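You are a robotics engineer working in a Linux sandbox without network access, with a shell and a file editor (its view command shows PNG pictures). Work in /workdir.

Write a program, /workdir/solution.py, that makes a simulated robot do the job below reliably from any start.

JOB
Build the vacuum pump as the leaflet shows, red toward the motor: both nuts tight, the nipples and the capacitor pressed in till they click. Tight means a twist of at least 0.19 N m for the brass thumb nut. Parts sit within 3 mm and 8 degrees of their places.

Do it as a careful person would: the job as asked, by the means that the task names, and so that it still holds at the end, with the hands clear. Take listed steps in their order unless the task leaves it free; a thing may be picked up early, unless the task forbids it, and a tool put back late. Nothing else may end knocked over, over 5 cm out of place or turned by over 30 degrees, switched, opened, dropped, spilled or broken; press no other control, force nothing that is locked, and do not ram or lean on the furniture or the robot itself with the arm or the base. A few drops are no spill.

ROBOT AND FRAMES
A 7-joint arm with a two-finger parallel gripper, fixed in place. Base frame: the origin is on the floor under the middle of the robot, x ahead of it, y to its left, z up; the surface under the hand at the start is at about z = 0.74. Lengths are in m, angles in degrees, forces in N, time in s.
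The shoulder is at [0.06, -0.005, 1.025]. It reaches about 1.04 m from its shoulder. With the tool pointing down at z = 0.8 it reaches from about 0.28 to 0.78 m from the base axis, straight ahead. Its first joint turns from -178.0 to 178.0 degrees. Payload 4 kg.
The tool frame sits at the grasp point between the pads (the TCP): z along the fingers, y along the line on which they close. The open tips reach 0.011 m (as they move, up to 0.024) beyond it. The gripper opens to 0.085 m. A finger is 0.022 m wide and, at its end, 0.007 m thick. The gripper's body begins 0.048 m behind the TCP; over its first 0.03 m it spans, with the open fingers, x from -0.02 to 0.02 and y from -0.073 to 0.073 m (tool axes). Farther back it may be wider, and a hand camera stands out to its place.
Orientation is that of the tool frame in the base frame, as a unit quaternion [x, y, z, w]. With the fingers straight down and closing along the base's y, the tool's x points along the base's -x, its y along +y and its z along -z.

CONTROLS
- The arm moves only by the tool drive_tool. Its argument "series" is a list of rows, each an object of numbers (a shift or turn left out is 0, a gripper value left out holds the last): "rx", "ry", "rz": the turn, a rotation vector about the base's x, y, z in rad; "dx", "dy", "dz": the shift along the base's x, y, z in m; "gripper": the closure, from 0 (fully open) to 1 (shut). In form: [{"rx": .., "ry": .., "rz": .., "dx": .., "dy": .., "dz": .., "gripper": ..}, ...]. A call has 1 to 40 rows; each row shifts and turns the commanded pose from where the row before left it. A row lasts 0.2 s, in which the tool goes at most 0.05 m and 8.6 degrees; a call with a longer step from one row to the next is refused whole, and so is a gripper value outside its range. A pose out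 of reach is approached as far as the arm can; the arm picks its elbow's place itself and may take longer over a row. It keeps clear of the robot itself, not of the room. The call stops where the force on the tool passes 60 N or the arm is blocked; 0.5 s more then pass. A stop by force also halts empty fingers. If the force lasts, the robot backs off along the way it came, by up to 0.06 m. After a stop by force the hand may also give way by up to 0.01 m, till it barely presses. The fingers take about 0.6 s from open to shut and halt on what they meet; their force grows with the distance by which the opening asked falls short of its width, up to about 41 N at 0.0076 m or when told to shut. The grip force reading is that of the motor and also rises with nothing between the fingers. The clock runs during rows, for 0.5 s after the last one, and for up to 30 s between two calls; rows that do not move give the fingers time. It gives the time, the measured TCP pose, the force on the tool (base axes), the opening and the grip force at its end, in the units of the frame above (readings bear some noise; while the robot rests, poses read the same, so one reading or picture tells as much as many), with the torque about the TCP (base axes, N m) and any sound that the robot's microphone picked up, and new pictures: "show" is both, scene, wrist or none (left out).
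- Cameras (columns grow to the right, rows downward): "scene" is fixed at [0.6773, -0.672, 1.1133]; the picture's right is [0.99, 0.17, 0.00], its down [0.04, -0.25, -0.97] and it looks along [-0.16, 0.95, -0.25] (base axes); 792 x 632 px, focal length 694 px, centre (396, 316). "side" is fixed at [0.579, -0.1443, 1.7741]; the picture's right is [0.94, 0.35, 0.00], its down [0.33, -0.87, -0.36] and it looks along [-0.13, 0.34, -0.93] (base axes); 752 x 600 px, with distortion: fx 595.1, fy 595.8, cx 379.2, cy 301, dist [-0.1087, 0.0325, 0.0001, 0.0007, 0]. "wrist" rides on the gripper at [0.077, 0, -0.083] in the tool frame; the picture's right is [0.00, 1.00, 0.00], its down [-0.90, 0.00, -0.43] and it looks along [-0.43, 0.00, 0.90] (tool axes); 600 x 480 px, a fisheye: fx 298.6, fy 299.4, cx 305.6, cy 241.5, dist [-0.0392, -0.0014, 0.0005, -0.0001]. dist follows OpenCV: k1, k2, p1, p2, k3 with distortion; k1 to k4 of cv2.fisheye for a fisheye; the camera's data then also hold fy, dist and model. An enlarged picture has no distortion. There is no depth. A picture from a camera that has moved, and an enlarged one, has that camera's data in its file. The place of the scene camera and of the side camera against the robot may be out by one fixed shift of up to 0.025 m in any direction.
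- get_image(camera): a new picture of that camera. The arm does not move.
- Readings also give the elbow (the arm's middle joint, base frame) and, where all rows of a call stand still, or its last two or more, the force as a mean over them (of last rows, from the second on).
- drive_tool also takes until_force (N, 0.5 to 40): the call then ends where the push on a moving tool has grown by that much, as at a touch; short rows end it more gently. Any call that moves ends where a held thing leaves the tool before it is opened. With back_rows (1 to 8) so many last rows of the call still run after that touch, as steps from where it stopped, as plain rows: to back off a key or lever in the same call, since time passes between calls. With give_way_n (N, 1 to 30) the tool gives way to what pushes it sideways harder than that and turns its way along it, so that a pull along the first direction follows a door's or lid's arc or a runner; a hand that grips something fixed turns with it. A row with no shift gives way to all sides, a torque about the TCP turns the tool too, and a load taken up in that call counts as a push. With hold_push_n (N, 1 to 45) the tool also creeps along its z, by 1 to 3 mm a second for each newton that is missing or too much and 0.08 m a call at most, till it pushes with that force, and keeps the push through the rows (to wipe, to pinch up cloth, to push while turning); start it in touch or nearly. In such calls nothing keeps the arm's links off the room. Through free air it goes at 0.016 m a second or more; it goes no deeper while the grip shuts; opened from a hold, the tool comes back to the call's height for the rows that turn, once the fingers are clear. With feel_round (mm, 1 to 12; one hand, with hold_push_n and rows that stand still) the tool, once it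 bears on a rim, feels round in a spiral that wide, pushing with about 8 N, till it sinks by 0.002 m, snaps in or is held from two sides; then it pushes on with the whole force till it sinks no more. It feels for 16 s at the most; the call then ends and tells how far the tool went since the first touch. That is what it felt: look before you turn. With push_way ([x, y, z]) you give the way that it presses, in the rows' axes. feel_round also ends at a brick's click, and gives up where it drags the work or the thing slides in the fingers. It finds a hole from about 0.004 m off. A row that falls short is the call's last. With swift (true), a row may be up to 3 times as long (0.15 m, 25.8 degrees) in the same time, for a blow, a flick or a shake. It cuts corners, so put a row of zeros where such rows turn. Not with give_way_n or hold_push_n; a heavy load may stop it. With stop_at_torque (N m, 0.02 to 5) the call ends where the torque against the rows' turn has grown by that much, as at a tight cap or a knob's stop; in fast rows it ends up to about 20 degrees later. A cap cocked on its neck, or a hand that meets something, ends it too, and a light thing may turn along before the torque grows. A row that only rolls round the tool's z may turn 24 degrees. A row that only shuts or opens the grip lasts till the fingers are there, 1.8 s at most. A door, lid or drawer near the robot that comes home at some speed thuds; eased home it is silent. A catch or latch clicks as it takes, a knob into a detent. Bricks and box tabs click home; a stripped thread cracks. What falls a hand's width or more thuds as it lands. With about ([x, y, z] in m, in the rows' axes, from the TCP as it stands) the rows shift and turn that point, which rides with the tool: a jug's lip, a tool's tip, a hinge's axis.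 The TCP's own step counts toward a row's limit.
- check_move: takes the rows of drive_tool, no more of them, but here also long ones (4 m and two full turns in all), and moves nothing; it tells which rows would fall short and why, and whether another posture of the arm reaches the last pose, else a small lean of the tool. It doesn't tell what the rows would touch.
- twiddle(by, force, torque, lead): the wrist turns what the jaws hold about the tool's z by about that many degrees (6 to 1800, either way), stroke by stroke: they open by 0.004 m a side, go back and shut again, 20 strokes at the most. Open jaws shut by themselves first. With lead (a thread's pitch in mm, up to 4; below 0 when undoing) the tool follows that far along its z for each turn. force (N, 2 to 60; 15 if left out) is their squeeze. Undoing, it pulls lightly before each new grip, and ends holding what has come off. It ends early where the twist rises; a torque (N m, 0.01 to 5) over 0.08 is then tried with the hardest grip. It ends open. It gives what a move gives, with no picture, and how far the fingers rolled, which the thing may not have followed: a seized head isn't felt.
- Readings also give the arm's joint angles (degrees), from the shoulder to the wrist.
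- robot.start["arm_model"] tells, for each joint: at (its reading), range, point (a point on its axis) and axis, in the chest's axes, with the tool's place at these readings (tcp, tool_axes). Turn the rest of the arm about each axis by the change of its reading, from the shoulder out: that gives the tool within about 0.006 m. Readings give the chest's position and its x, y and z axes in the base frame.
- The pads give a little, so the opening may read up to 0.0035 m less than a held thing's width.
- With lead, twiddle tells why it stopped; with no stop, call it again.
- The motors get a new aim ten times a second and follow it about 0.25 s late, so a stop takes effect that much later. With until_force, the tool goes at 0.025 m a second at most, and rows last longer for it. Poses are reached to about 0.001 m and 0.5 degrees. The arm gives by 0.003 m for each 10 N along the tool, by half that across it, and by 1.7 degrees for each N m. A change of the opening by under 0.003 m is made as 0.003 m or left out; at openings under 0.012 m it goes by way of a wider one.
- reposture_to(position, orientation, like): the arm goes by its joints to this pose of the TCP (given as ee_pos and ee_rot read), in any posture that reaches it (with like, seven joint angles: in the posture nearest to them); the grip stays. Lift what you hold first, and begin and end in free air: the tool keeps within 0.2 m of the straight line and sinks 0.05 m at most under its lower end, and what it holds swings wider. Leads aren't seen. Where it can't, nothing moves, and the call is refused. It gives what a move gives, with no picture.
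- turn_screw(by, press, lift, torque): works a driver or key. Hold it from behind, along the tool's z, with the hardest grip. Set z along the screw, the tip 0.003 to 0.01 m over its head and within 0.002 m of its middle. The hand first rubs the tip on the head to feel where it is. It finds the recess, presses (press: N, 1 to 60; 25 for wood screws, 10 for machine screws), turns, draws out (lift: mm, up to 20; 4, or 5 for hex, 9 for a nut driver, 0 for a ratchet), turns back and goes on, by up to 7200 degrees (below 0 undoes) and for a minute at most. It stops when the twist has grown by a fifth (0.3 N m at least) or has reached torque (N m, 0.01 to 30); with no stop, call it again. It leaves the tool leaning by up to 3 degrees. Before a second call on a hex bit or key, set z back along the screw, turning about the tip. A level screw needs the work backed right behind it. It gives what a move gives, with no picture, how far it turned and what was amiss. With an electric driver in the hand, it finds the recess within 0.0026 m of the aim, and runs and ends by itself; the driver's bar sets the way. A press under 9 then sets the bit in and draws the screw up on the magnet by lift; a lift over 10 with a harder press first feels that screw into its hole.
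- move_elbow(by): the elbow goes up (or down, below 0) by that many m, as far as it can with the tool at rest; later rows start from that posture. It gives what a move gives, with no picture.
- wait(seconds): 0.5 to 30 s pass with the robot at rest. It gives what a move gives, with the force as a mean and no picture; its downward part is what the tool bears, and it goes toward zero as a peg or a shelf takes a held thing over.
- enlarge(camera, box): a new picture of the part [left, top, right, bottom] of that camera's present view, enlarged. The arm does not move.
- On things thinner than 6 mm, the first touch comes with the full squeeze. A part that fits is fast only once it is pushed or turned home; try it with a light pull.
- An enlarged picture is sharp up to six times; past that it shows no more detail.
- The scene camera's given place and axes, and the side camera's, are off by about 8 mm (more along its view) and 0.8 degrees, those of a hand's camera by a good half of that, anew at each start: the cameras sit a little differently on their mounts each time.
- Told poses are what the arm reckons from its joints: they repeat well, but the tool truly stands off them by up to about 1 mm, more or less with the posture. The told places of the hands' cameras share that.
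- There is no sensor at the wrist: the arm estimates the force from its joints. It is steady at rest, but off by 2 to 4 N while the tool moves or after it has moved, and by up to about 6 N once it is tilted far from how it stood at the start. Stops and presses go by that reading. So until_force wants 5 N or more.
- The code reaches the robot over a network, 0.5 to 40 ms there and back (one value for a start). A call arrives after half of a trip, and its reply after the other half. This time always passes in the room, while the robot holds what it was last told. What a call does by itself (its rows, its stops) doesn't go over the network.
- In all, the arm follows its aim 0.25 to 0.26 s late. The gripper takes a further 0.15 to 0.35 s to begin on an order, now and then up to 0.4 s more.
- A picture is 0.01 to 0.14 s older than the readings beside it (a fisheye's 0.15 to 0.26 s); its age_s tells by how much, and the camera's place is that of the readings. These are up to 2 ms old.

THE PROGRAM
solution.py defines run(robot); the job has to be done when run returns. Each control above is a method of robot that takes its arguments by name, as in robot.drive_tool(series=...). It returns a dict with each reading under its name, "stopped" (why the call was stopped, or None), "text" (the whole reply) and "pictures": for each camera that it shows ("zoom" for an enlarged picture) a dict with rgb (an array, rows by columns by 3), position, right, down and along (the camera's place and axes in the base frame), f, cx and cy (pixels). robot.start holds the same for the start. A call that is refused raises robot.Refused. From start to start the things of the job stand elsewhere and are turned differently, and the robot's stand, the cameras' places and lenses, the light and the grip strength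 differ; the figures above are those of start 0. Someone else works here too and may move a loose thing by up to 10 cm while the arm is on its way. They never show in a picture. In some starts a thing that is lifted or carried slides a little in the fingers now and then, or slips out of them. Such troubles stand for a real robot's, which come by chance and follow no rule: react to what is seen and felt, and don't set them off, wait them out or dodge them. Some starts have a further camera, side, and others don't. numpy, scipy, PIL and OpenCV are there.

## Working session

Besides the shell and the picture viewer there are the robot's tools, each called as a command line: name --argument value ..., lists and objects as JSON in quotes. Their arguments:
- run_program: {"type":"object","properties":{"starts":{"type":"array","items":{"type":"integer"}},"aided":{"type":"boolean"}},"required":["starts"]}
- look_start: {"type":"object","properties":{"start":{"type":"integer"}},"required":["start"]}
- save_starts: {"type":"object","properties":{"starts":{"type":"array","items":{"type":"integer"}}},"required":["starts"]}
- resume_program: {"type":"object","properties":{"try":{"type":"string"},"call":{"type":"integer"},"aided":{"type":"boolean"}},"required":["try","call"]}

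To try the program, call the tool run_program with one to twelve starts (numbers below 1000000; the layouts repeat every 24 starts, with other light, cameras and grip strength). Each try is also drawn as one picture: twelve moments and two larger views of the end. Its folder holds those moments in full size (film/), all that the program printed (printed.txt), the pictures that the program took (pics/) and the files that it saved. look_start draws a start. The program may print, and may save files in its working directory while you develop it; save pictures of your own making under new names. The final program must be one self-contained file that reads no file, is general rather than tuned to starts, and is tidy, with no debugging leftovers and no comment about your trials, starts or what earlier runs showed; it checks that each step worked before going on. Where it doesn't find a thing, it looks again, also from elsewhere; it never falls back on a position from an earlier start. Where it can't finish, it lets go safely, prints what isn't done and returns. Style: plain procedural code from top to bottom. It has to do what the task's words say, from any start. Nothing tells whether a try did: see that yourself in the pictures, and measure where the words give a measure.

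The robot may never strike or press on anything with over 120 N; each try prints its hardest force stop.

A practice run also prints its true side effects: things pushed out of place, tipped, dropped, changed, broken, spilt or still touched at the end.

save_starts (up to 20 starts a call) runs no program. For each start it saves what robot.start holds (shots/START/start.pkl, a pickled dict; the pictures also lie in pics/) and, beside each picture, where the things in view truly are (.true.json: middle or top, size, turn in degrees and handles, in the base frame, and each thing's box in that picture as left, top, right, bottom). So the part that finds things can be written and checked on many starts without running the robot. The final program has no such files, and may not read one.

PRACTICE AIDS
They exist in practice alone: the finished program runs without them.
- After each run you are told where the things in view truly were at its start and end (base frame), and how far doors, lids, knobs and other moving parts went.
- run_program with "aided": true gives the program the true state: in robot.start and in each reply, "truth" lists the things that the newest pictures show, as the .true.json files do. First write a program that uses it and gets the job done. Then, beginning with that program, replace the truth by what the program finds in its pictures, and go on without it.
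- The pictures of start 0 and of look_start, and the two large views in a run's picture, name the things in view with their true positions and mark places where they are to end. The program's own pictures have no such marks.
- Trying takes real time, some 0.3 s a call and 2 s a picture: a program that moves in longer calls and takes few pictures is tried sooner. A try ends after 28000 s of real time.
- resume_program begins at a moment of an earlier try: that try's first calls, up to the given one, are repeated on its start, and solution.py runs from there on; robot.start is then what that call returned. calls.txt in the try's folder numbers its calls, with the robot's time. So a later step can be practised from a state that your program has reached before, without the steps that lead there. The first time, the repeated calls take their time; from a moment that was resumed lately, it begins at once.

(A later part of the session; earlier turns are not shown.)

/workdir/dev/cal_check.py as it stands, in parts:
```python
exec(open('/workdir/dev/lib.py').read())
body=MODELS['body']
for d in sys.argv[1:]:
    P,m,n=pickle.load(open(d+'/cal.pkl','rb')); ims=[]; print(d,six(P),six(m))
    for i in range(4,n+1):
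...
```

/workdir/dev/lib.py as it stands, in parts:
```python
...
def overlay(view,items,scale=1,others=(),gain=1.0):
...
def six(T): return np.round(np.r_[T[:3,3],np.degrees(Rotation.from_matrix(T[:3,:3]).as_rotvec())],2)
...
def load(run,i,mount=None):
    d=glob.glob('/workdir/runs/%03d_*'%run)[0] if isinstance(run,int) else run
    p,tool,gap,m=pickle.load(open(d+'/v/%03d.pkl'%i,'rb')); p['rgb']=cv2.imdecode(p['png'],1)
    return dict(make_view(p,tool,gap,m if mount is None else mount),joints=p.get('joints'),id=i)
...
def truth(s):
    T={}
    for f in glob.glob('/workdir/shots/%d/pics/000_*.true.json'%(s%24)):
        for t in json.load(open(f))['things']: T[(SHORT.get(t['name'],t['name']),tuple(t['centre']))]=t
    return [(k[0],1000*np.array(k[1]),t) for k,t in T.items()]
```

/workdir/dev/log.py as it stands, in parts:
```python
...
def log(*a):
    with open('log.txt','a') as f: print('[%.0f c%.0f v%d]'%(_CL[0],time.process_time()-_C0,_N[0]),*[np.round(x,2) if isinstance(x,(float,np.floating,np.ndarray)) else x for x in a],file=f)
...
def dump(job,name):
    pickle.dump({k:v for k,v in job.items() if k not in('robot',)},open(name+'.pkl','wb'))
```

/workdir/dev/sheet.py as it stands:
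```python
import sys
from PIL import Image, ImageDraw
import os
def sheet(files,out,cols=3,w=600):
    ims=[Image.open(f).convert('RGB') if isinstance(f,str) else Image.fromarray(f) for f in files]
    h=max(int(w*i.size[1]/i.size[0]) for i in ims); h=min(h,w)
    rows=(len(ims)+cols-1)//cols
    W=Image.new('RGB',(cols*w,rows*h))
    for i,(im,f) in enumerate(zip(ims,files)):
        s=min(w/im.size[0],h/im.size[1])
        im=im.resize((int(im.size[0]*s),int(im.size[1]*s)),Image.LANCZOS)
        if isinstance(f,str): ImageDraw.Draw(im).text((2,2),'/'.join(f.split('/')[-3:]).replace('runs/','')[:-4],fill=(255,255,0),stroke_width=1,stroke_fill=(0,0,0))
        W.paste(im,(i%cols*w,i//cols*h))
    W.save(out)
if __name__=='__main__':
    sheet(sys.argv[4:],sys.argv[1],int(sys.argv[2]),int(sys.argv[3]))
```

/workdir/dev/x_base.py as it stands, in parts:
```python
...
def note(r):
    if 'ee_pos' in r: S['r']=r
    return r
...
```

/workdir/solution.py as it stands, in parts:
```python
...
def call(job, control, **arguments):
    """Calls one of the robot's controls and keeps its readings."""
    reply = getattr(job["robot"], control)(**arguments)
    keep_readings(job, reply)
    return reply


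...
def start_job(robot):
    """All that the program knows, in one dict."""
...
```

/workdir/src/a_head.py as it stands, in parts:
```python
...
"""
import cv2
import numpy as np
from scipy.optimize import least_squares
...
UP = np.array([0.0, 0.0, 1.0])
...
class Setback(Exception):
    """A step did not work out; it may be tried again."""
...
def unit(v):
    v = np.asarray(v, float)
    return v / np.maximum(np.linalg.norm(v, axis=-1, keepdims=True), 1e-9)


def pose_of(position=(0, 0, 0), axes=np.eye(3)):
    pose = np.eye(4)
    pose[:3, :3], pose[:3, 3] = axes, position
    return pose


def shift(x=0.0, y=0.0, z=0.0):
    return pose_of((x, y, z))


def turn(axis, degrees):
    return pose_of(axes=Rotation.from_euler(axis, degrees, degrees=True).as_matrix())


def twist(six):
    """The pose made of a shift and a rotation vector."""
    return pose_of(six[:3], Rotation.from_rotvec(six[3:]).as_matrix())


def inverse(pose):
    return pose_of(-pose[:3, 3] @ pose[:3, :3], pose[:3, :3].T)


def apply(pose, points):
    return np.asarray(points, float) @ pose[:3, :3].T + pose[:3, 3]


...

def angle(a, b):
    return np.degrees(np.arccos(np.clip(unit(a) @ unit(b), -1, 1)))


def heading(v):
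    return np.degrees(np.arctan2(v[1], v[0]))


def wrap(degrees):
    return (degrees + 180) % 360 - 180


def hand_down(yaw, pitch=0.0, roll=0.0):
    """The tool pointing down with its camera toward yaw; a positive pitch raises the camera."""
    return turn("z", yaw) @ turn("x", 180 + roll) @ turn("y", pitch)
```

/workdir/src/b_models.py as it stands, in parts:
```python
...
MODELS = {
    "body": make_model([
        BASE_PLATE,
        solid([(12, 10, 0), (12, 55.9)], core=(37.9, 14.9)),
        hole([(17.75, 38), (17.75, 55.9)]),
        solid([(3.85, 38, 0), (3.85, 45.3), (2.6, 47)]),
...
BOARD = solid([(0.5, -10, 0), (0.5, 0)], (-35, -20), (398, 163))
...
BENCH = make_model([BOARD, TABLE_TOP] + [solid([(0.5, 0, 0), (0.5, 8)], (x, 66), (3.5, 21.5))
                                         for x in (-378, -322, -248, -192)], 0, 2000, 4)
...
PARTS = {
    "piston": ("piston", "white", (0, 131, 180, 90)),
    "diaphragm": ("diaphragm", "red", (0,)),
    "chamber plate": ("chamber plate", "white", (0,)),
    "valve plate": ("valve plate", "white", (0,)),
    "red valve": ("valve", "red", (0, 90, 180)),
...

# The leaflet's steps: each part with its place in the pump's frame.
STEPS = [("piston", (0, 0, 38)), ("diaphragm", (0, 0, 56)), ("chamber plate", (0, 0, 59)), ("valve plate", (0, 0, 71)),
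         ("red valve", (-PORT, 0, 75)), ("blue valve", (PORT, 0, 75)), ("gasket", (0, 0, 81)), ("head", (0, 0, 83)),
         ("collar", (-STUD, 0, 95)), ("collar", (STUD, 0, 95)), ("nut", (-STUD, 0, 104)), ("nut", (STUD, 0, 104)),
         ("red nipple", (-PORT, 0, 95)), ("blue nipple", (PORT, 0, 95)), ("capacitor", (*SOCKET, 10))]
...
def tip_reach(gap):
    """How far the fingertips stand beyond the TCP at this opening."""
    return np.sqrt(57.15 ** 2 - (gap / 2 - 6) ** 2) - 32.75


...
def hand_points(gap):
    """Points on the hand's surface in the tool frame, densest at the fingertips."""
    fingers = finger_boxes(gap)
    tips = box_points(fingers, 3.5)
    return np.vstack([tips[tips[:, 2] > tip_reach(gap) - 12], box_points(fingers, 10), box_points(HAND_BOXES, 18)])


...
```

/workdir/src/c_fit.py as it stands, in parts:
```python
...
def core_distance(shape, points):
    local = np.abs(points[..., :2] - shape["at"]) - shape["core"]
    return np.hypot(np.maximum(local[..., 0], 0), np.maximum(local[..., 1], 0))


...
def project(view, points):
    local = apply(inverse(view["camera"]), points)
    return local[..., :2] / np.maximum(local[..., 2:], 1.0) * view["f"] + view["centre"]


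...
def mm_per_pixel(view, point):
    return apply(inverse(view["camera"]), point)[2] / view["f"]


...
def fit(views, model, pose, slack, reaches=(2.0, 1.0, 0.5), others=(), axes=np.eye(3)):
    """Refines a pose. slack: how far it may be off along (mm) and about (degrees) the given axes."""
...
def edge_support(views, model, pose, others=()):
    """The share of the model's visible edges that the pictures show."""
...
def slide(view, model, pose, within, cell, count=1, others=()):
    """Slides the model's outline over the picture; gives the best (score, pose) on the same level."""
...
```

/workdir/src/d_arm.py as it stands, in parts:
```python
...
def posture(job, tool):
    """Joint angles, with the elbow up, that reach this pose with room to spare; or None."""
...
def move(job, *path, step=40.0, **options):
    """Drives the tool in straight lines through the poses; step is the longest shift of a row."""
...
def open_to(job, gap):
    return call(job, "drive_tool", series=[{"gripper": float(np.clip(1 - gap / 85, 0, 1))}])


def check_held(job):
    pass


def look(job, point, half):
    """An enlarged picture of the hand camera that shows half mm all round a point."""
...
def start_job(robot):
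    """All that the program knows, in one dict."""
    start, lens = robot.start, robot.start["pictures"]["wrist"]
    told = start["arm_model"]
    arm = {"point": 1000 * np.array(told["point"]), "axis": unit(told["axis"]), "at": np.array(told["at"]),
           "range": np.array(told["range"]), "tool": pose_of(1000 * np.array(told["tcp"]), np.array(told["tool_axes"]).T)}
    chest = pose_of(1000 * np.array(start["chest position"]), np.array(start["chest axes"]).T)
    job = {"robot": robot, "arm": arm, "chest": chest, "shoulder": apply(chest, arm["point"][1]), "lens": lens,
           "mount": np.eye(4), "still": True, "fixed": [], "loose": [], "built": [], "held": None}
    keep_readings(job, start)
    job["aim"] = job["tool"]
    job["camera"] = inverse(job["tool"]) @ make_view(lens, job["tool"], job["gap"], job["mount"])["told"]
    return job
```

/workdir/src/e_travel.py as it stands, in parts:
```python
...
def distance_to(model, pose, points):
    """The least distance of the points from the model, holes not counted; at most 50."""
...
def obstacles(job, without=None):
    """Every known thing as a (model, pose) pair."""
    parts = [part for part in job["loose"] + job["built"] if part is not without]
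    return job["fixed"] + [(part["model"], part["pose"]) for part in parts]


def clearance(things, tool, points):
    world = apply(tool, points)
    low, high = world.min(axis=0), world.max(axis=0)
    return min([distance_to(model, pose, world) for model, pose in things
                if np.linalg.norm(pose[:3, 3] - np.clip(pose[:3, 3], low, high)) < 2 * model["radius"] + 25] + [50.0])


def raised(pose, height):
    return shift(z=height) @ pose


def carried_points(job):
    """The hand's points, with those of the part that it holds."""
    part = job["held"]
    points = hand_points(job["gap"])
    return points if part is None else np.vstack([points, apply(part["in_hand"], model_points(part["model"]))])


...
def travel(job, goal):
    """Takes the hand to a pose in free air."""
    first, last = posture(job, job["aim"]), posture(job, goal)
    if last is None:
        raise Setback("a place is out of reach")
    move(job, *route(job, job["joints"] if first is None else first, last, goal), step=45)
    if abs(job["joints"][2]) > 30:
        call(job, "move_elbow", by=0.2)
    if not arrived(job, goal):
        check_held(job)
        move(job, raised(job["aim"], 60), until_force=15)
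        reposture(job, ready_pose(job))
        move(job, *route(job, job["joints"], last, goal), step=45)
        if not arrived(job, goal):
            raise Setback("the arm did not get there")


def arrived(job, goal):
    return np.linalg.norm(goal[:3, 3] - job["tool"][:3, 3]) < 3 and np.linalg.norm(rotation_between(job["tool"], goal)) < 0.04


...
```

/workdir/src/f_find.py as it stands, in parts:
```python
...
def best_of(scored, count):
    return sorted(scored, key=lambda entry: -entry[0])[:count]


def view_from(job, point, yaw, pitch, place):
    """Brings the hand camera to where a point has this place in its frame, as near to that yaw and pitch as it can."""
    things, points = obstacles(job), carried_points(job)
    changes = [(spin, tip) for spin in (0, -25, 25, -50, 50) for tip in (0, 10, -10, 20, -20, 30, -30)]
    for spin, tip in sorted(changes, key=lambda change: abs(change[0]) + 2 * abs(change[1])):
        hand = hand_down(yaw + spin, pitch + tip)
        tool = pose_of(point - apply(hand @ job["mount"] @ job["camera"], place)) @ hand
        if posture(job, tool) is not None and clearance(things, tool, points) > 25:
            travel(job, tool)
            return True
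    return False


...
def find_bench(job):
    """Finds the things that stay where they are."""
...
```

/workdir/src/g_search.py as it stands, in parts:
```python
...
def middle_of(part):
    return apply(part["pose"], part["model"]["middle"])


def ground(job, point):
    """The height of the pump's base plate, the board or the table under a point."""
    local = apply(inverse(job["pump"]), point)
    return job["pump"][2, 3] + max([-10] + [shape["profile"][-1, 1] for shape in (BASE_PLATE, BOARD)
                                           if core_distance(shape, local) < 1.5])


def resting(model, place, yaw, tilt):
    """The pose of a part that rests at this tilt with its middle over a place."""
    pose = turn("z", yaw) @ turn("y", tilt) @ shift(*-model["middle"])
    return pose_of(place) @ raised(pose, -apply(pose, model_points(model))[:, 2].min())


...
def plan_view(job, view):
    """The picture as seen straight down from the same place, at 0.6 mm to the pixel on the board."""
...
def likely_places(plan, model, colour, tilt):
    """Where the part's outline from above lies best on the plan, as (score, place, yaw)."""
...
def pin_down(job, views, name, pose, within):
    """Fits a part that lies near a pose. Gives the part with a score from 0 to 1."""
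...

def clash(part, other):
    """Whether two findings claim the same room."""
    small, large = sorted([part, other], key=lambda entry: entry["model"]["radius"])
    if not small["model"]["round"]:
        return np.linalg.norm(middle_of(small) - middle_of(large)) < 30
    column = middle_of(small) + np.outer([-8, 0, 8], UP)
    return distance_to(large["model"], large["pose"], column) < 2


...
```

```bash
cd /workdir && python3 - <<'E'
s=open('src/g_search.py').read()
a=s.index('def clash(')
s=s[:a]+'''def taken(job, point):
    """Whether a known part or the pump itself stands at this point."""
    column = point + np.outer([-6, 0, 6], UP)
    return (distance_to(MODELS["body"], job["pump"], column + 22 * UP) < 2
            or any(distance_to(part["model"], part["pose"], column) < 2 for part in job["loose"]))


def missing(job):
    """The names of the parts whose places are not known, the largest first."""
    names = [name for name, _ in STEPS]
    for part in job["loose"] + job["built"]:
        names.remove(part["name"])
    return sorted(names, key=lambda name: -MODELS[PARTS[name][0]]["radius"])


def trust(job, name, point):
    """Less than 1 where a closer look has shown that the part is not."""
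    return 0.6 ** sum(name == other and np.linalg.norm(point[:2] - place[:2]) < 12 for other, place in job["mistakes"])


def search(job, views):
    """Looks for the missing parts in the pictures, first as they usually rest, and notes those that it finds."""
    plans = [plan_view(job, view) for view in views]
    for rests in (slice(0, 1), slice(1, None)):
        for name in missing(job):
            model, colour, tilts = MODELS[PARTS[name][0]], *PARTS[name][1:]
            guesses = [(score * trust(job, name, place), place, yaw, tilt) for tilt in tilts[rests] for plan in plans
                       for score, place, yaw in likely_places(plan, model, colour, tilt)]
            tried, found = [], []
            for _, place, yaw, tilt in best_of(guesses, 60):
                if len(tried) == 4 or any(score > 0.85 for score, _ in found):
                    break
                if not (model["round"] and taken(job, place)) and all(np.linalg.norm(place - other) > 12 for other in tried):
                    tried.append(place)
                    part = pin_down(job, views, name, resting(model, (*place[:2], ground(job, place)), yaw, tilt), 12)
                    if not (model["round"] and taken(job, middle_of(part))):
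                        found.append((part["score"] * trust(job, name, middle_of(part)), part))
            job["loose"] += [part for score, part in best_of(found, 1) if score > 0.48]


def survey(job):
    """Looks over the whole table."""
    views, back = [], heading(job["pump"][:3, 1])
    stations = np.linspace(-430, 360, 6)
    for x in stations if apply(inverse(job["pump"]), job["tool"][:3, 3])[0] < -35 else stations[::-1]:
        point = apply(job["pump"], (x, -120, 0))
        if view_from(job, point, back + 0.3 * wrap(heading(point - job["shoulder"]) - back), 25, (0, 0, 400)):
            views += [look(job, apply(job["pump"], (x, y, 0)), 165) for y in (-110, 105)]
    job["loose"] = []
    search(job, views)


def look_twice(job, point, half, distance):
    """Pictures of a point from its left and from its right."""
    yaw = heading(point - job["shoulder"])
    return [look(job, point, half) for side in (-1, 1) if view_from(job, point, yaw, 25, np.array([side / 3, -0.2, 1]) * distance)]


def look_closely(job, part):
    """The part as two close pictures show it, in whichever way it rests."""
    name, model, middle = part["name"], part["model"], middle_of(part)
    views = look_twice(job, middle, model["radius"] + 20, 210)
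    found = [pin_down(job, views, name, part["pose"], 10)]
    if found[0]["score"] < SURE[name]:
        plans = [plan_view(job, view) for view in views]
        for tilt in PARTS[name][2]:
            for _, place, yaw in best_of([guess for plan in plans for guess in likely_places(plan, model, PARTS[name][1], tilt)], 1):
                found.append(pin_down(job, views, name, resting(model, (*place[:2], ground(job, place)), yaw, tilt), 10))
    log("   close", name, [(round(f["score"], 2), round(angle(f["pose"][:3, 2], UP))) for f in found])  # dev
    return max(found, key=lambda entry: entry["score"])


SURE = {name: 0.7 for name in PARTS}


def forget(job, part):
    job["loose"] = [other for other in job["loose"] if other is not part]


def look_round(job, point):
    """Looks for the missing parts round a point."""
    search(job, look_twice(job, np.r_[point[:2], job["pump"][2, 3]], 150, 340))


def locate(job, name):
    """Finds a loose part of this name and measures how it lies now."""
    for _ in range(6):
        if not any(part["name"] == name for part in job["loose"]):
            survey(job)
        known = [part for part in job["loose"] if part["name"] == name]
        if not known:
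            break
        part = min(known, key=lambda entry: np.linalg.norm(middle_of(entry) - job["tool"][:3, 3]))
        seen = look_closely(job, part)
        forget(job, part)
        if seen["score"] > 0.45:
            job["loose"].append(seen)
            return seen
        job["mistakes"].append((name, middle_of(part)))
        look_round(job, middle_of(part))
    raise Setback("it is nowhere to be seen")


'''
open('src/g_search.py','w').write(s)

s=open('src/f_find.py').read()
s=s.replace('''    changes = [(spin, tip) for spin in (0, -25, 25, -50, 50) for tip in (0, 10, -10, 20, -20, 30, -30)]
    for spin, tip in sorted(changes, key=lambda change: abs(change[0]) + 2 * abs(change[1])):
        hand = hand_down(yaw + spin, pitch + tip)
        tool = pose_of(point - apply(hand @ job["mount"] @ job["camera"], place)) @ hand
''','''    changes = product((0, -25, 25, -50, 50), (0, 10, -10, 20, -20, 30, -30), (1, 1.2, 1.4))
    for spin, tip, farther in sorted(changes, key=lambda change: np.abs(change) @ (1, 2, 150)):
        hand = hand_down(yaw + spin, pitch + tip)
        tool = pose_of(point - apply(hand @ job["mount"] @ job["camera"], np.multiply(place, farther))) @ hand
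''')
open('src/f_find.py','w').write(s)
s=open('src/a_head.py').read()
s=s.replace("import cv2\n","from itertools import product\n\nimport cv2\n")
s=s.replace('''def angle(''','''def tipping(start, end):
    """The least turn that takes one direction into another."""
    return twist(np.r_[0, 0, 0, unit(np.cross(start, end)) * np.radians(angle(start, end))])


def angle(''')
open('src/a_head.py','w').write(s)
s=open('src/d_arm.py').read()
s=s.replace('"held": None}','"held": None, "mistakes": []}')
s=s.replace('''def check_held(job):
    pass
''','''def check_held(job):
    if job["held"] is not None and job["gap"] < job["held"]["gap"] - 3:
        raise Setback("it slipped out of the fingers")
''')
open('src/d_arm.py','w').write(s)
s=open('src/e_travel.py').read()
s=s.replace('''    if abs(job["joints"][2]) > 30:''','''    check_held(job)
    if abs(job["joints"][2]) > 30:''').replace("        check_held(job)\n","")
open('src/e_travel.py','w').write(s)
s=open('src/b_models.py').read()
s=s.replace('''# The leaflet's steps''','''# Grips on an upright part: the width, how low the fingertips reach, and the directions of closing.
ANY_WAY, ACROSS, LENGTHWISE = range(0, 360, 15), (90, 270), (0, 180)
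GRIPS = {
    "piston": [(14, 12.6, ANY_WAY)], "diaphragm": [(12, 6, ANY_WAY)], "chamber plate": [(54, 2.5, ACROSS)],
    "valve plate": [(54, 2, ACROSS)], "valve": [(15, 7.5, ANY_WAY)], "gasket": [(54, -2, ACROSS)],
    "head": [(54, 2.5, ACROSS), (44, 13.5, LENGTHWISE)], "collar": [(17, 1.5, ANY_WAY)], "nut": [(24.5, 4.5, ANY_WAY)],
    "nipple": [(15.4, 11, ANY_WAY)], "capacitor": [(25, 25, ANY_WAY)],
}
# Grips on a round part that is not upright: the width, and where along its axis.
SIDE_GRIPS = {"piston": (34, 4), "valve": (15, 10), "collar": (17, 7), "nut": (24.5, 10), "nipple": (15.4, 17.5),
              "capacitor": (25, 26)}

# The leaflet's steps''')
open('src/b_models.py','w').write(s)
E
cat > src/h_grip.py <<'E'
# ---------------------------------------------------------------- taking and turning parts

STEEPEST = 58


def gripping(anchor, closing, up, pitch, width):
    """The tool pose whose pads close on an anchor, and reach just down to it, leaning by pitch."""
    frame = pose_of(anchor, np.c_[np.cross(closing, up), closing, up])
    aside = 9 * np.clip(pitch / 45, -1, 1)
    rise = (11 - abs(aside)) * abs(np.sin(np.radians(pitch)))
    return frame @ shift(z=rise) @ hand_down(0, pitch) @ shift(aside, 0, -tip_reach(width))


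def grip_choices(part):
    """All ways to grip a part, as (tool pose, width, cost)."""
    kind, pose = PARTS[part["name"]][0], part["pose"]
    axis, pitches = pose[:3, 2], (0, -8, 8, -15, 15, -25, 25, -35, 35, -45, 45, -55, 55)
    spokes = {way: (pose @ turn("z", way))[:3, 0] for way in ANY_WAY}
    if axis[2] > 0.8 or not part["model"]["round"]:
        return [(gripping(apply(pose, (0, 0, low + higher)), spokes[way], axis, pitch, width), width, 12 * higher)
                for width, low, ways in GRIPS[kind] for way, pitch, higher in product(ways, pitches, (0, 1.5))]
    width, along = SIDE_GRIPS[kind]
    height, across = part["model"]["height"], unit(np.cross(axis, UP))
    holds = [(spoke, width, along) for spoke in spokes.values()] if axis[2] < -0.9 else [
        (across, width, along), (-across, width, along), (axis, height, height / 2), (-axis, height, height / 2)]
    choices = []
    for (closing, width, along), pitch, depth in product(holds, pitches, (10, 6.8, 5, 3.5)):
        up = unit(UP - closing * closing[2])
        choices.append((gripping(apply(pose, (0, 0, along)) - depth * up, closing, up, pitch, width), width, 30 - 3 * depth))
    return choices


def next_rest(model, in_hand):
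    """The tilt at which a part that is held like this is best put down; None if it can go straight in."""
    lean = angle(in_hand[:3, 2], -UP)
    if lean < (10 if model["round"] else 18) and (model["round"] or abs(in_hand[1, 1]) > 0.9):
        return None
    if abs(in_hand[1, 2]) > 0.7:
        return 90
    if lean < STEEPEST + (25 if model["height"] < 1.1 * model["radius"] else 0):
        return max(0, lean - STEEPEST)
    return 90 if lean < 90 + STEEPEST else 180


def room_to_grip(job, part, tool, width, gap):
    """How far the hand stays from other things while it comes in and closes; below 0 if it cannot."""
    if any(posture(job, pose) is None for pose in (tool, tool @ shift(z=-40), raised(tool, 40))):
        return -99
    things = [thing for thing in obstacles(job, part) if thing[0] is not BENCH]
    wide, shut = hand_points(gap), hand_points(width)
    coming = np.vstack([shut] + [wide - back * UP for back in (0, 8, 18, 32)])
    if clearance([job["fixed"][1]], tool, coming) < 0.5:
        return -99
    return clearance(things, tool, coming) - 1


def plan_grip(job, part):
    """The best grip as (tool pose, width, opening on the way in), or None."""
    choices = []
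    for tool, width, cost in grip_choices(part):
        in_hand = inverse(tool) @ part["pose"]
        rest, lean = next_rest(part["model"], in_hand), angle(in_hand[:3, 2], -UP)
        slant = angle(tool[:3, 2], -UP)
        cost += 3 * lean if rest is None else 150 + 2 * rest + max(slant, abs(lean - rest))
        cost += abs(wrap(heading(tool[:3, 0]) - heading(tool[:3, 3] - job["shoulder"]))) / 15
        cost += 0 if part["model"]["round"] else 60 * abs(in_hand[1, 0])
        choices += [(cost, tool, width, width + 12), (cost + 25, tool, width, width + 6)]
    best, least = None, np.inf
    for cost, tool, width, gap in sorted(choices, key=lambda choice: choice[0]):
        if cost > least:
            break
        room = room_to_grip(job, part, tool, width, gap)
        cost += 6 * max(0, 4 - room) ** 2
        if room > 0 and cost < least:
            best, least = (tool, width, gap), cost
    return best


def take(job, part, tool, width, gap):
    """Grips a part and lifts it. A last look from just above it corrects the aim."""
    model, in_hand = part["model"], inverse(tool) @ part["pose"]
    open_to(job, gap)
    travel(job, tool @ shift(z=-40))
    view = look(job, middle_of(part), model["radius"] + 8)
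    guess = best_of(slide(view, model, part["pose"], 5, 0.3) + [(0, part["pose"])], 1)[0][1]
    pose = fit([view], model, guess, (2, 2, 0.05, 0.05, 0.05, 1), (1, 0.6, 0.4))
    support = edge_support([view], model, pose)
    log("   hover", support, apply(pose, model["middle"]) - middle_of(part))  # dev
    if support < 0.35:
        raise Setback("it is no longer where it was")
    part["pose"], tool = pose, pose @ inverse(in_hand)
    if move(job, tool @ shift(z=-25), tool, step=5, until_force=9)["stopped"] and not arrived(job, tool):
        move(job, tool @ shift(z=-40))
        raise Setback("the fingers met something on the way to it")
    part["in_hand"] = inverse(job["tool"]) @ pose
    part["in_hand"][1, 3] += in_hand[1, 3] - part["in_hand"][1, 3]
    log("   at grip", six(inverse(tool) @ job["tool"]), job["force"])  # dev
    open_to(job, width - (1.5 if part["name"] == "gasket" else 9))
    log("   gap", job["gap"], width)  # dev
    if not width - 4.5 < job["gap"] < width + 2:
        open_to(job, gap)
        move(job, tool @ shift(z=-40))
        raise Setback("the fingers did not close on it")
    forget(job, part)
    job["held"], part["gap"], part["width"] = part, job["gap"], width
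    move(job, raised(tool, 35), step=12)
    check_held(job)


def look_at_held(job, others=()):
    """Measures how the held part sits in the fingers. Gives the picture."""
    part = job["held"]
    model, pose = part["model"], job["tool"] @ part["in_hand"]
    view = look(job, apply(pose, model["middle"]), model["radius"] + 12)
    axes = job["tool"][:3, :3]
    steady = fit([view], model, pose, (0.5, 0.5, 0.02, 0.1, 0.1, 2), (1.2, 0.8, 0.5, 0.3), others, axes)
    found = [(edge_support([view], model, steady, others) + 0.06, steady)]
    starts = product((0, -3, 3), (0, 3, 7), (0, -10, 10)) if found[0][0] < 0.55 else [(0, 0, 0)]
    frame = pose_of(apply(pose, model["middle"]), axes)
    for x, z, pitch in starts:
        slid = frame @ shift(x, 0, z) @ turn("y", pitch) @ inverse(frame) @ pose
        slid = fit([view], model, slid, (3, 0.5, 3, 2, 8, 3), (2.5, 1.5, 1, 0.6, 0.4, 0.3), others, axes)
        found.append((edge_support([view], model, slid, others), slid))
    for s, p in found[:2] + best_of(found[2:], 1): log("   held", s, six(inverse(frame) @ p @ inverse(pose) @ frame))  # dev
    support, pose = best_of(found, 1)[0]
    if support < 0.3:
        raise Setback("it does not show in the fingers")
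    part["in_hand"] = inverse(job["tool"]) @ pose
    note("held", part["name"], [view], pose)  # dev
    return view


def free_spots(job, part):
    """Places on the board with room for a part and the fingers, the handiest first."""
    things = [thing for thing in obstacles(job) if thing[0] is not BENCH]
    radius, spots = part["model"]["radius"], []
    for x, y in product(range(-380, 320, 20), range(-130, 100, 20)):
        spot = apply(job["pump"], (x, y, 0))
        rails = min(core_distance(rail, np.array([x, y])) for rail in BENCH["shapes"][2:])
        edge = (BOARD["core"] - np.abs((x, y) - BOARD["at"])).min()
        room = min(clearance(things, pose_of(spot), np.array([[0, 0, 5]])) + 0, rails, edge) 
        reach = np.linalg.norm((spot - job["shoulder"])[:2])
        way = np.linalg.norm(spot - job["tool"][:3, 3]) + np.hypot(x, y)
        if room > min(radius + 12, 49):
            spots.append((min(room, radius + 40) - max(0, abs(reach - 520) - 80) - way / 8, spot))
    return [spot for _, spot in best_of(spots, 25)]


def plan_put_down(job, part, tilt, spots):
    """The tool pose that puts the held part down at this tilt on one of the spots, or None."""
    model, in_hand = part["model"], part["in_hand"]
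    axis = (hand_down(0) @ in_hand)[:3, 2]
    hand = tipping(axis, (turn("z", heading(axis)) @ turn("y", tilt))[:3, 2]) @ hand_down(0)
    middle = apply(hand @ in_hand, model["middle"])
    lowest = min(apply(hand, carried_points(job))[:, 2].min(), apply(hand, hand_points(part["width"]))[:, 2].min() - 0.8)
    hand = shift(-middle[0], -middle[1], -lowest) @ hand
    for spot in spots:
        outward = heading(spot - job["shoulder"])
        tools = [pose_of(spot) @ turn("z", outward + yaw) @ hand for yaw in range(-150, 151, 30)]
        tools.sort(key=lambda tool: abs(wrap(heading(tool[:3, 0]) - heading(job["tool"][:3, 0])))
                   + (300 if tilt == 90 else 0) * abs(np.cos(np.radians(heading((tool @ in_hand)[:3, 2]) - outward))))
        for tool in tools:
            if room_to_grip(job, part, tool, part["width"], part["width"] + 12) > 6:
                return tool


def let_go(job, wider=8):
    part, job["held"] = job["held"], None
    part["pose"] = job["tool"] @ part["in_hand"]
    open_to(job, part["width"] + wider)


def put_down(job, tilt):
    """Puts the held part on a free spot of the board, from where it can be taken in a better grip."""
    part = job["held"]
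    spots = free_spots(job, part)
    for _ in range(2):
        tool = plan_put_down(job, part, tilt, spots)
        if tool is None:
            raise Setback("there is no room to put it down")
        travel(job, raised(tool, 25))
        if _ == 0:
            look_at_held(job)
    move(job, raised(tool, -0.3), step=3, until_force=8)
    log("   put down", six(inverse(job["pump"]) @ job["tool"] @ part["in_hand"]), job["force"])  # dev
    let_go(job, 12)
    job["loose"].append(part)
    move(job, job["aim"] @ shift(z=-40), step=15)


def fetch(job, name):
    """Ends with a part of this name in the fingers, held so that it can go in."""
    for _ in range(6):
        part = locate(job, name)
        note("found", name, part["views"], part["pose"])  # dev
        grip = plan_grip(job, part)
        if grip is None:
            raise Setback("the fingers cannot get at it")
        log(" take", name, np.round(apply(inverse(job["pump"]), middle_of(part))), "tilt", round(angle(part["pose"][:3, 2], UP)), "slant", round(angle(grip[0][:3, 2], -UP)), grip[1:])  # dev
        take(job, part, *grip)
        tilt = next_rest(part["model"], part["in_hand"])
        if tilt is None:
            return part
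        put_down(job, tilt)
    raise Setback("it could not be set upright")


E
cat > /tmp/w/det.py <<'E'
exec(open('/workdir/dev/lib.py').read())
for s in map(int,sys.argv[1:]):
    d='/workdir/runs/010_start%d'%s
    P,m,n=pickle.load(open(d+'/cal.pkl','rb')); job=pickle.load(open(d+'/job.pkl','rb')); job['mistakes']=[]
    V=[load(d,n+k,m) for k in range(1,13)]
    t=time.time(); search(job,V); print('start',s,round(time.time()-t,1),missing(job))
    T=truth(s); o=[]
    for name,_ in STEPS:
        f=[f for f in job['loose'] if f['name']==name]
        if not f: continue
        f=f[0]; e=min(((np.linalg.norm(middle_of(f)-c),nm,tt['tilt']) for nm,c,tt in T))
        t=time.time(); g=plan_grip(job,f); t=time.time()-t; forget(job,f)
        o.append('%s %.2f t%d/%d %s %s%s'%(name[:7],f['score'],angle(f['pose'][:3,2],UP),e[2],'%.1f'%e[0] if e[1]==name else 'WRONG', 'NOGRIP' if g is None else 's%d w%d+%d %s'%(angle(g[0][:3,2],-UP),g[1],g[2]-g[1],next_rest(f['model'],inverse(g[0])@f['pose'])),' %.0fs'%t if t>1 else ''))
    print(' | '.join(o).replace(' s0','').replace(' None','').replace(' t0/0','').replace('+12',''))
E
python3 /tmp/w/det.py 1 2 5 > /tmp/w/o1 2>&1 & python3 /tmp/w/det.py 6 8 11; wait; cat /tmp/w/o1
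```

```text
start 6 8.9 []
piston 0.95 0.9 w14 | diaphra 1.00 0.7 w12 | chamber 0.97 0.7 w54 | valve p 0.99 0.8 w54 | red val 0.93 1.2 w15 | blue va 0.93 1.3 w15 | gasket 0.97 1.3 w54 | head 0.94 1.0 w54 | collar 0.91 1.5 w17 1s | collar 0.90 0.4 w17 1s | nut 0.88 0.8 w24 | nut 0.91 0.8 w24 | red nip 0.61 t90/90 0.6 s34 w15+11 0 | blue ni 0.69 t90/90 0.9 w15+11 90 | capacit 0.88 t90/90 0.3 s45 w25 0
start 8 12.9 []
piston 0.86 0.9 w14 | diaphra 0.79 t9/10 0.8 s25 w12 0 | chamber 1.00 0.7 w54 | valve p 1.01 0.7 w54 | red val 0.92 0.4 w15 | blue va 0.94 0.4 w15 | gasket 0.96 0.5 w54 | head 0.96 0.5 w54 | collar 0.95 0.3 w17 2s | collar 0.82 t96/0 WRONG s24 w17 13.732855486298462 | nut 0.87 t4/0 0.9 s4 w24 | nut 0.84 t16/0 2.1 s8 w24 1s | red nip 0.69 t90/90 0.9 w15+11 90 | blue ni 0.61 t90/90 1.0 s45 w15+11 0 | capacit 0.77 t90/90 0.2 s45 w25 0
start 11 9.7 []
piston 0.89 0.7 w14 | diaphra 1.01 1.1 w12 | chamber 0.98 1.1 w54 | valve p 0.86 1.0 w54 | red val 0.97 1.0 w15 | blue va 0.96 1.3 w15 | gasket 0.96 0.7 w54 | head 0.94 1.3 w54 | collar 0.93 0.8 w17 1s | collar 0.92 1.2 w17 1s | nut 0.87 0.6 w24 | nut 0.86 t10/0 2.1 s10 w24 | red nip 0.62 t90/90 1.0 w15+11 90 2s | blue ni 0.57 t90/90 0.4 w15+11 90 | capacit 0.76 t89/90 1.6 s45 w25 0
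start 1 10.9 ['red nipple']
piston 0.92 1.1 w14 | diaphra 0.94 t14/13 1.6 s14 w12 | chamber 0.92 1.5 w54 | valve p 0.90 1.1 w54 | red val 0.92 0.3 w15 | blue va 0.96 0.6 w15 | gasket 0.63 0.8 w54 | head 0.95 1.1 w54 | collar 0.89 1.3 w17 1s | collar 1.03 1.1 w17 1s | nut 0.90 t6/0 1.0 s6 w24 | nut 0.88 t12/0 1.7 s4 w24 | blue ni 0.63 t90/90 1.1 s45 w15+11 0 | capacit 0.87 t90/90 1.5 w45 90
start 2 11.1 []
piston 0.88 1.4 w14 | diaphra 1.00 1.0 w12 | chamber 0.90 t7/8 1.8 s27 w54 0 | valve p 0.93 t4/0 2.2 NOGRIP | red val 1.02 0.8 w15 | blue va 0.92 1.7 w15 | gasket 0.95 2.1 w54 | head 0.94 1.5 w54 | collar 0.93 1.9 w17 2s | collar 0.91 2.0 s14 w17 0 1s | nut 0.91 2.5 s24 w24 0 | nut 0.60 t22/24 3.1 s28 w24 0 6s | red nip 0.53 t90/90 2.0 w15+11 90 | blue ni 0.59 t89/90 1.6 w15+11 90 | capacit 0.82 t90/90 2.3 s45 w25 0
start 5 11.0 []
piston 0.94 1.3 w14 | diaphra 0.86 t2/3 0.8 s2 w12 | chamber 0.96 0.6 w54 | valve p 1.01 0.6 w54 | red val 0.93 0.4 w15 | blue va 0.97 0.7 w15 | gasket 0.58 1.1 w54 | head 0.97 0.4 s8 w54 | collar 0.92 0.4 w17 1s | collar 0.76 0.6 s24 w17 0 | nut 0.87 t4/0 0.2 s4 w24 | nut 0.87 0.9 w24 | red nip 0.59 t90/90 1.1 s45 w15+11 0 | blue ni 0.61 t90/90 0.8 s45 w15+11 0 | capacit 0.91 t90/90 1.2 s34 w25 90
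```

```bash
cd /workdir && cat >> dev/lib.py <<'E'
def crop(view,model,pose,size=300,others=(),draw=True,gain=1.0,margin=1.35):
    c=project(view,apply(pose,model['middle'])); h=model['radius']*margin/mm_per_pixel(view,pose[:3,3]); k=size/2/h
    v=dict(view,f=view['f']*k,centre=(view['centre']-c)*k+size/2)
    v['rgb']=cv2.warpAffine(view['rgb'],np.array([[k,0,size/2-c[0]*k],[0,k,size/2-c[1]*k]]),(size,size),flags=cv2.INTER_CUBIC)
    return overlay(v,[(model,pose)] if draw else [],1,others,gain)
log=lambda *a: print(*[np.round(x,2) if isinstance(x,(float,np.floating,np.ndarray)) else x for x in a])
note=lambda *a: None
E
cat > /tmp/w/a.py <<'E'
exec(open('/workdir/dev/lib.py').read())
ims=[]
for s in (1,8):
    d='/workdir/runs/010_start%d'%s
    P,m,n=pickle.load(open(d+'/cal.pkl','rb')); job=pickle.load(open(d+'/job.pkl','rb')); job['mistakes']=[]
    V=[load(d,n+k,m) for k in range(1,13)]
    search(job,V)
    for f in job['loose']:
        if f['name'] in ('nut','red nipple','blue nipple') or f['name']=='collar' and s==8:
            for v in f['views'][:1]+f['views'][-1:]: ims.append(crop(v,f['model'],f['pose'],gain=1.3))
sheet(ims,'/tmp/w/a.png',6,280)
E
python3 /tmp/w/a.py
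```

```text
(no output)
```

View /tmp/w/a.png

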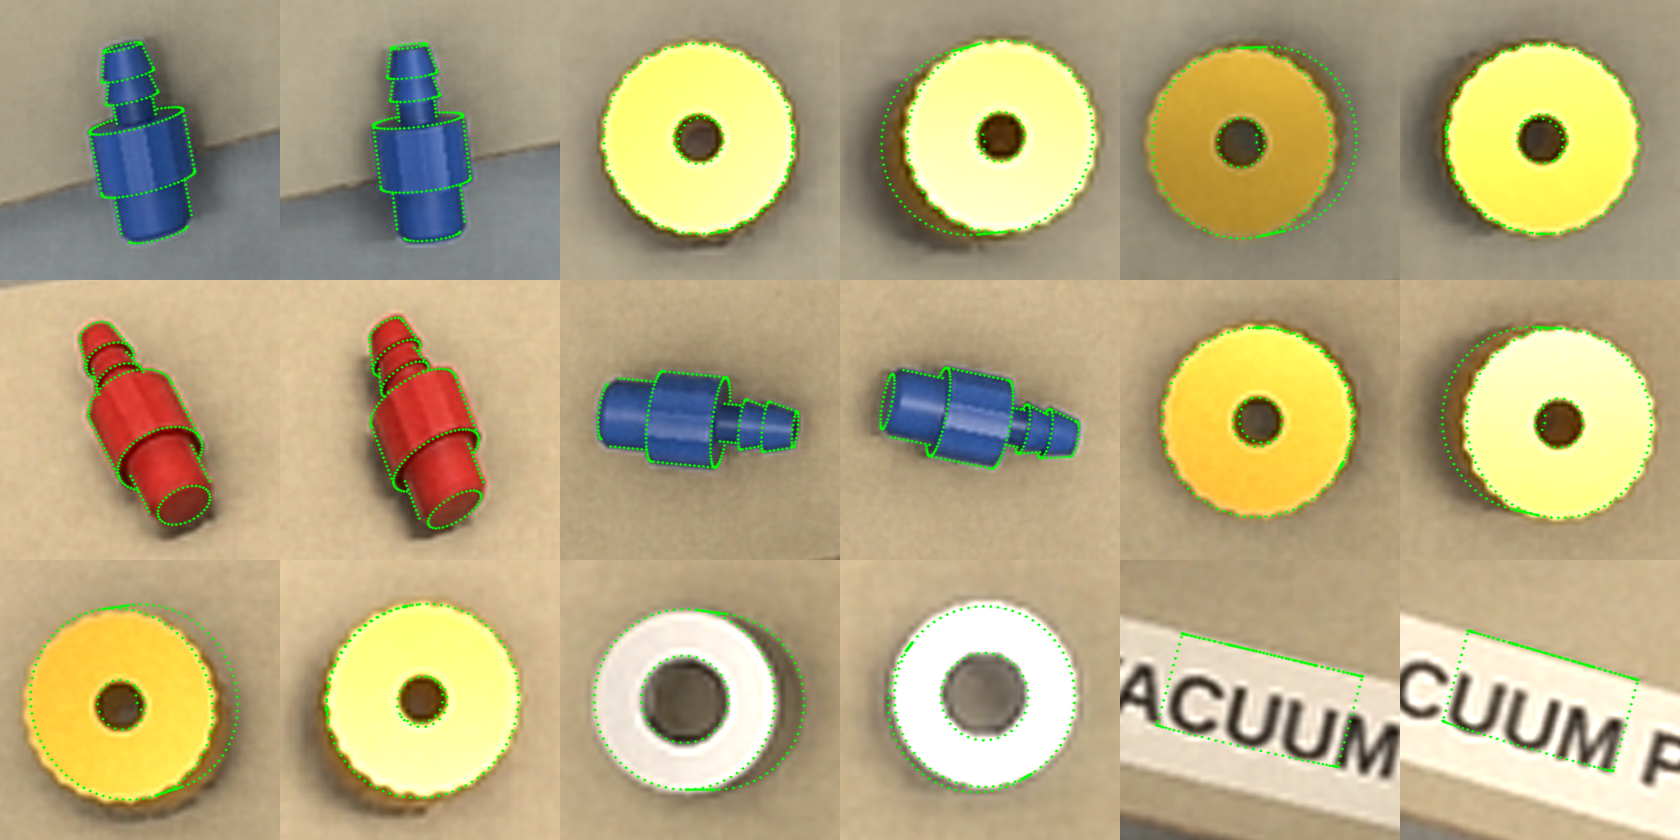

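```bash
cd /workdir && python3 - <<'E'
s=open('src/b_models.py').read()
a=s.index('# Grips on an upright'); b=s.index('# Grips on a round')
s=s[:a]+'''# Grips on an upright part: the width, the heights to which the fingertips may reach, and the directions of closing.
ANY_WAY, ACROSS, LENGTHWISE = range(0, 360, 15), (90, 270), (0, 180)
GRIPS = {
    "piston": [(14, (12.6, 14), ANY_WAY)],
    "diaphragm": [(12, (6, 8), ANY_WAY)],
    "chamber plate": [(54, (2.5, 4.5, 6.5), ACROSS)],
    "valve plate": [(54, (2, 3.5, 5), ACROSS)],
    "valve": [(15, (7.5, 10), ANY_WAY)],
    "gasket": [(54, (-2, -0.5, 0.6), ACROSS)],
    "head": [(54, (2.5, 4.5, 6.5), ACROSS), (44, (13.5,), LENGTHWISE)],
    "collar": [(17, (1.5, 4), ANY_WAY)],
    "nut": [(24.5, (5, 8, 10.8), ANY_WAY)],
    "nipple": [(15.4, (11, 14), ANY_WAY)],
    "capacitor": [(25, (25,), ANY_WAY)],
}
'''+s[b:]
open('src/b_models.py','w').write(s)
s=open('src/h_grip.py').read()
s=s.replace('''(0, 0, low + higher)), spokes[way], axis, pitch, width), width, 12 * higher)
                for width, low, ways in GRIPS[kind] for way, pitch, higher in product(ways, pitches, (0, 1.5))]''','''(0, 0, low)), spokes[way], axis, pitch, width), width, 8 * (low - lows[0]))
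                for width, lows, ways in GRIPS[kind] for way, pitch, low in product(ways, pitches, lows)]''')
s=s.replace('''width, 30 - 3 * depth))''','''width,
                        30 - 3 * depth + 60 * abs(closing @ axis)))''')
open('src/h_grip.py','w').write(s)
E
cat > src/i_build.py <<'E'
# ---------------------------------------------------------------- putting parts in

# For each model: the part that takes it, and how far above its place its foot enters that part.
HOSTS = {"piston": ("body", 18), "diaphragm": ("body", 62), "chamber plate": ("body", 59), "valve plate": ("body", 47),
         "valve": ("valve plate", 6), "gasket": ("body", 37), "head": ("body", 35), "collar": ("body", 23),
         "nut": ("body", 14), "nipple": ("head", 9), "capacitor": ("body", 14)}


def built(job, without=None):
    """The pump as far as it is built, as (model, pose) pairs."""
    return [job["fixed"][0]] + [(part["model"], part["pose"]) for part in job["built"] if part is not without]


def plan_seat(job, part, place):
    """The turn about the upright at which the held part best goes into its place."""
    yaws = range(0, 360, 15) if part["model"]["round"] else (0,) if part["name"] == "head" else (0, 180)
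    points, things, choices = hand_points(part["width"] + 8), obstacles(job), []
    points = points[points[:, 2] < tip_reach(part["width"] + 8) - 4]
    if part["model"]["round"]:
        part["in_hand"] = part["in_hand"] @ turn("z", heading(part["in_hand"][0, :3]))
    for yaw in yaws:
        tool = job["pump"] @ shift(*place) @ turn("z", yaw) @ inverse(part["in_hand"])
        joints = posture(job, tool)
        if joints is not None:
            choices.append((min(clearance(things, tool, points), 4) - abs(joints[6]) / 150 - max(0, abs(joints[6]) - 135) / 10, yaw))
    if not choices:
        raise Setback("its place is out of reach")
    log("   seat", best_of(choices, 1))  # dev
    return best_of(choices, 1)[0][1]


def sight_place(job, part, place):
    """Measures the held part and its place in the same pictures. Gives the pose of the place."""
    host = HOSTS[PARTS[part["name"]][0]][0]
    near = look_at_held(job, built(job))
    wide = look(job, apply(job["pump"], (-25, 8, 60)), 105)
    held = [(part["model"], job["tool"] @ part["in_hand"])]
    pump = fit([near, wide], MODELS["body"], job["pump"], (1, 1, 0.3, 0.05, 0.05, 0.1), (2, 1.2, 0.8, 0.5), built(job)[1:] + held)
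    log("   pump", edge_support([near, wide], MODELS["body"], pump, built(job)[1:] + held), six(inverse(job["pump"] @ shift(*place)) @ pump @ shift(*place)))  # dev
    note("pump", "body", [near, wide], pump, built(job)[1:] + held)  # dev
    if host == "body":
        return pump @ shift(*place)
    host = next(other for other in job["built"] if other["name"] == host)
    pose = fit([near, wide], host["model"], pump @ inverse(job["pump"]) @ host["pose"], (1, 1, 0.05, 0.01, 0.01, 1),
               (1.5, 1, 0.6, 0.4), built(job, host) + held)
    log("   host", edge_support([near, wide], host["model"], pose, built(job, host) + held), six(inverse(pump) @ pose))  # dev
    note("host", host["name"], [near, wide], pose, built(job, host) + held)  # dev
    return pose @ shift(*np.subtract(place, host["place"]))


def settle(job, tool):
    """Comes down onto a pose, again if the arm ends beside it. Gives the shift to add to further aims."""
    trim = np.zeros(3)
    for attempt in range(4):
        aim = pose_of(trim) @ tool
        move(job, *([raised(aim, 4)] if attempt else []), aim, step=4)
        miss = (tool[:3, 3] - job["tool"][:3, 3]) * (1, 1, 0)
        log("   settle", six(inverse(tool) @ job["tool"]))  # dev
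        if np.linalg.norm(miss) < 0.3:
            break
        trim = trim + 0.8 * miss
    return pose_of(aim[:3, 3] - tool[:3, 3])


def inspect(job, part, place):
    """Fits the part where it was put. Gives its support and its pose as seen from its place."""
    model, others = part["model"], built(job, part)
    goal = job["pump"] @ shift(*place)
    view = look(job, apply(goal, model["middle"]), model["radius"] + 15)
    spin = turn("z", 0 if model["round"] else 180 * round(heading((inverse(goal) @ part["pose"])[:3, 0]) / 180))
    poses = [fit([view], model, goal @ shift(z=z) @ spin, (0.15, 0.15, 2, 0.3, 0.3, 1), (1.5, 1, 0.6, 0.4), others) for z in (0, 2.5, 5, 8)]
    support, pose = best_of([(edge_support([view], model, pose, others), pose) for pose in poses], 1)[0]
    log("   inspect", support, six(inverse(goal @ spin) @ pose))  # dev
    note("seated", part["name"], [view], pose, others)  # dev
    return support, pose


def put_in(job, part, place):
    kind = PARTS[part["name"]][0]
    entry = HOSTS[kind][1]
    spin = turn("z", plan_seat(job, part, place))
    travel(job, raised(job["pump"] @ shift(*place) @ spin @ inverse(part["in_hand"]), entry + 10))
    goal = sight_place(job, part, place)
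    seat = goal @ spin @ inverse(part["in_hand"])
    seat = settle(job, raised(seat, entry + 2)) @ seat
    depth = {"piston": 6.5, "gasket": 2.5}.get(kind, -0.5)
    move(job, raised(seat, depth), step=3, until_force=7)
    log("   down", six(inverse(goal @ spin) @ job["tool"] @ part["in_hand"]), job["force"])  # dev
    if kind == "nut":
        for _ in range(8):
            reply = call(job, "twiddle", by=1800, lead=1.0, torque=0.3)
            job["aim"] = job["tool"]
            log("   twiddle", six(inverse(goal @ spin) @ job["tool"] @ part["in_hand"]), {k: v for k, v in reply.items() if k not in job["robot"].start})
            if reply["stopped"]:
                break
    if kind in ("nipple", "capacitor"):
        reply = move(job, raised(seat, -14), step=2, until_force=40)
        log("   press", six(inverse(goal @ spin) @ job["tool"] @ part["in_hand"]), job["force"], {k: v for k, v in reply.items() if k not in job["robot"].start})
    let_go(job)
    move(job, raised(job["tool"], 30), step=10)
    part["place"] = place
    job["built"].append(part)
    _, part["pose"] = inspect(job, part, place)


E
cat > dev/r2.py <<'E'
_NOTES=[]
def note(tag,name,views,pose,others=()):
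    key=lambda m:[k for k in MODELS if MODELS[k] is m][0]
    _NOTES.append((tag,name,[v['id'] for v in views],pose.copy(),[(key(m),p) for m,p in others])); pickle.dump(_NOTES,open('notes.pkl','wb'))
def run(robot):
    job=start_job(robot)
    try:
        find_bench(job); log(six(job['pump']),six(job['mount']),six(inverse(job['pump'])@job['fixed'][2][1]))
        survey(job); log(missing(job))
        for name,place in STEPS:
            put_in(job,fetch(job,name),place)
    except Exception: log(traceback.format_exc())
E
cat src/*.py dev/log.py dev/r2.py > solution.py; python3 -c "import solution"
```

```text
(no output)
```

run_program --starts '[4]'

```text
start 4: the program ran to its end; ended at 138 s after 99 calls; force stops 0; side effects: none; picture: runs/011_start4/film.png
truly, at the start (base frame, m): piston middle [0.467, 0.23, 0.759], turned 139.0 degrees; diaphragm middle [0.221, 0.546, 0.757], turned 132.0 degrees; chamber plate middle [0.296, 0.395, 0.756], turned -41.0 degrees; valve plate middle [0.167, 0.461, 0.755], turned 140.0 degrees; red valve middle [0.359, 0.252, 0.757], turned 123.0 degrees; blue valve middle [0.395, 0.353, 0.757], turned 20.0 degrees; pump gasket middle [0.42, 0.479, 0.759], turned -45.0 degrees; pump head middle [0.715, 0.183, 0.76], turned 138.0 degrees; steel collar middle [0.484, 0.102, 0.754], turned -3.0 degrees; steel collar middle [0.668, -0.008, 0.754], turned 140.0 degrees; brass thumb nut middle [0.641, 0.362, 0.757], turned -178.0 degrees; brass thumb nut middle [0.6, 0.023, 0.757], turned -175.0 degrees; red hose nipple middle [0.752, 0.081, 0.758], turned -40.0 degrees; blue hose nipple middle [0.636, -0.041, 0.758], turned 121.0 degrees; motor capacitor middle [0.627, 0.077, 0.762], turned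 62.0 degrees; pump body middle [0.515, 0.313, 0.809], turned -45.0 degrees
truly, at the end (base frame, m): piston middle [0.53, 0.277, 0.798], turned 153.0 degrees; diaphragm middle [0.22, 0.545, 0.757], turned 132.0 degrees; chamber plate middle [0.296, 0.395, 0.756], turned -41.0 degrees; valve plate middle [0.167, 0.461, 0.755], turned 140.0 degrees; red valve middle [0.359, 0.252, 0.757], turned 123.0 degrees; blue valve middle [0.395, 0.353, 0.757], turned 20.0 degrees; pump gasket middle [0.42, 0.479, 0.759], turned -45.0 degrees; pump head middle [0.715, 0.183, 0.76], turned 138.0 degrees; steel collar middle [0.484, 0.102, 0.754], turned -3.0 degrees; steel collar middle [0.668, -0.008, 0.754], turned 140.0 degrees; brass thumb nut middle [0.641, 0.362, 0.757], turned -178.0 degrees; brass thumb nut middle [0.6, 0.023, 0.757], turned -175.0 degrees; red hose nipple middle [0.753, 0.082, 0.758], turned 49.0 degrees; blue hose nipple middle [0.637, -0.041, 0.758], turned 34.0 degrees; motor capacitor middle [0.628, 0.076, 0.763], turned -36.0 degrees; vacuum pump board middle [0.491, 0.288, 0.749], turned -45.0 degrees
```

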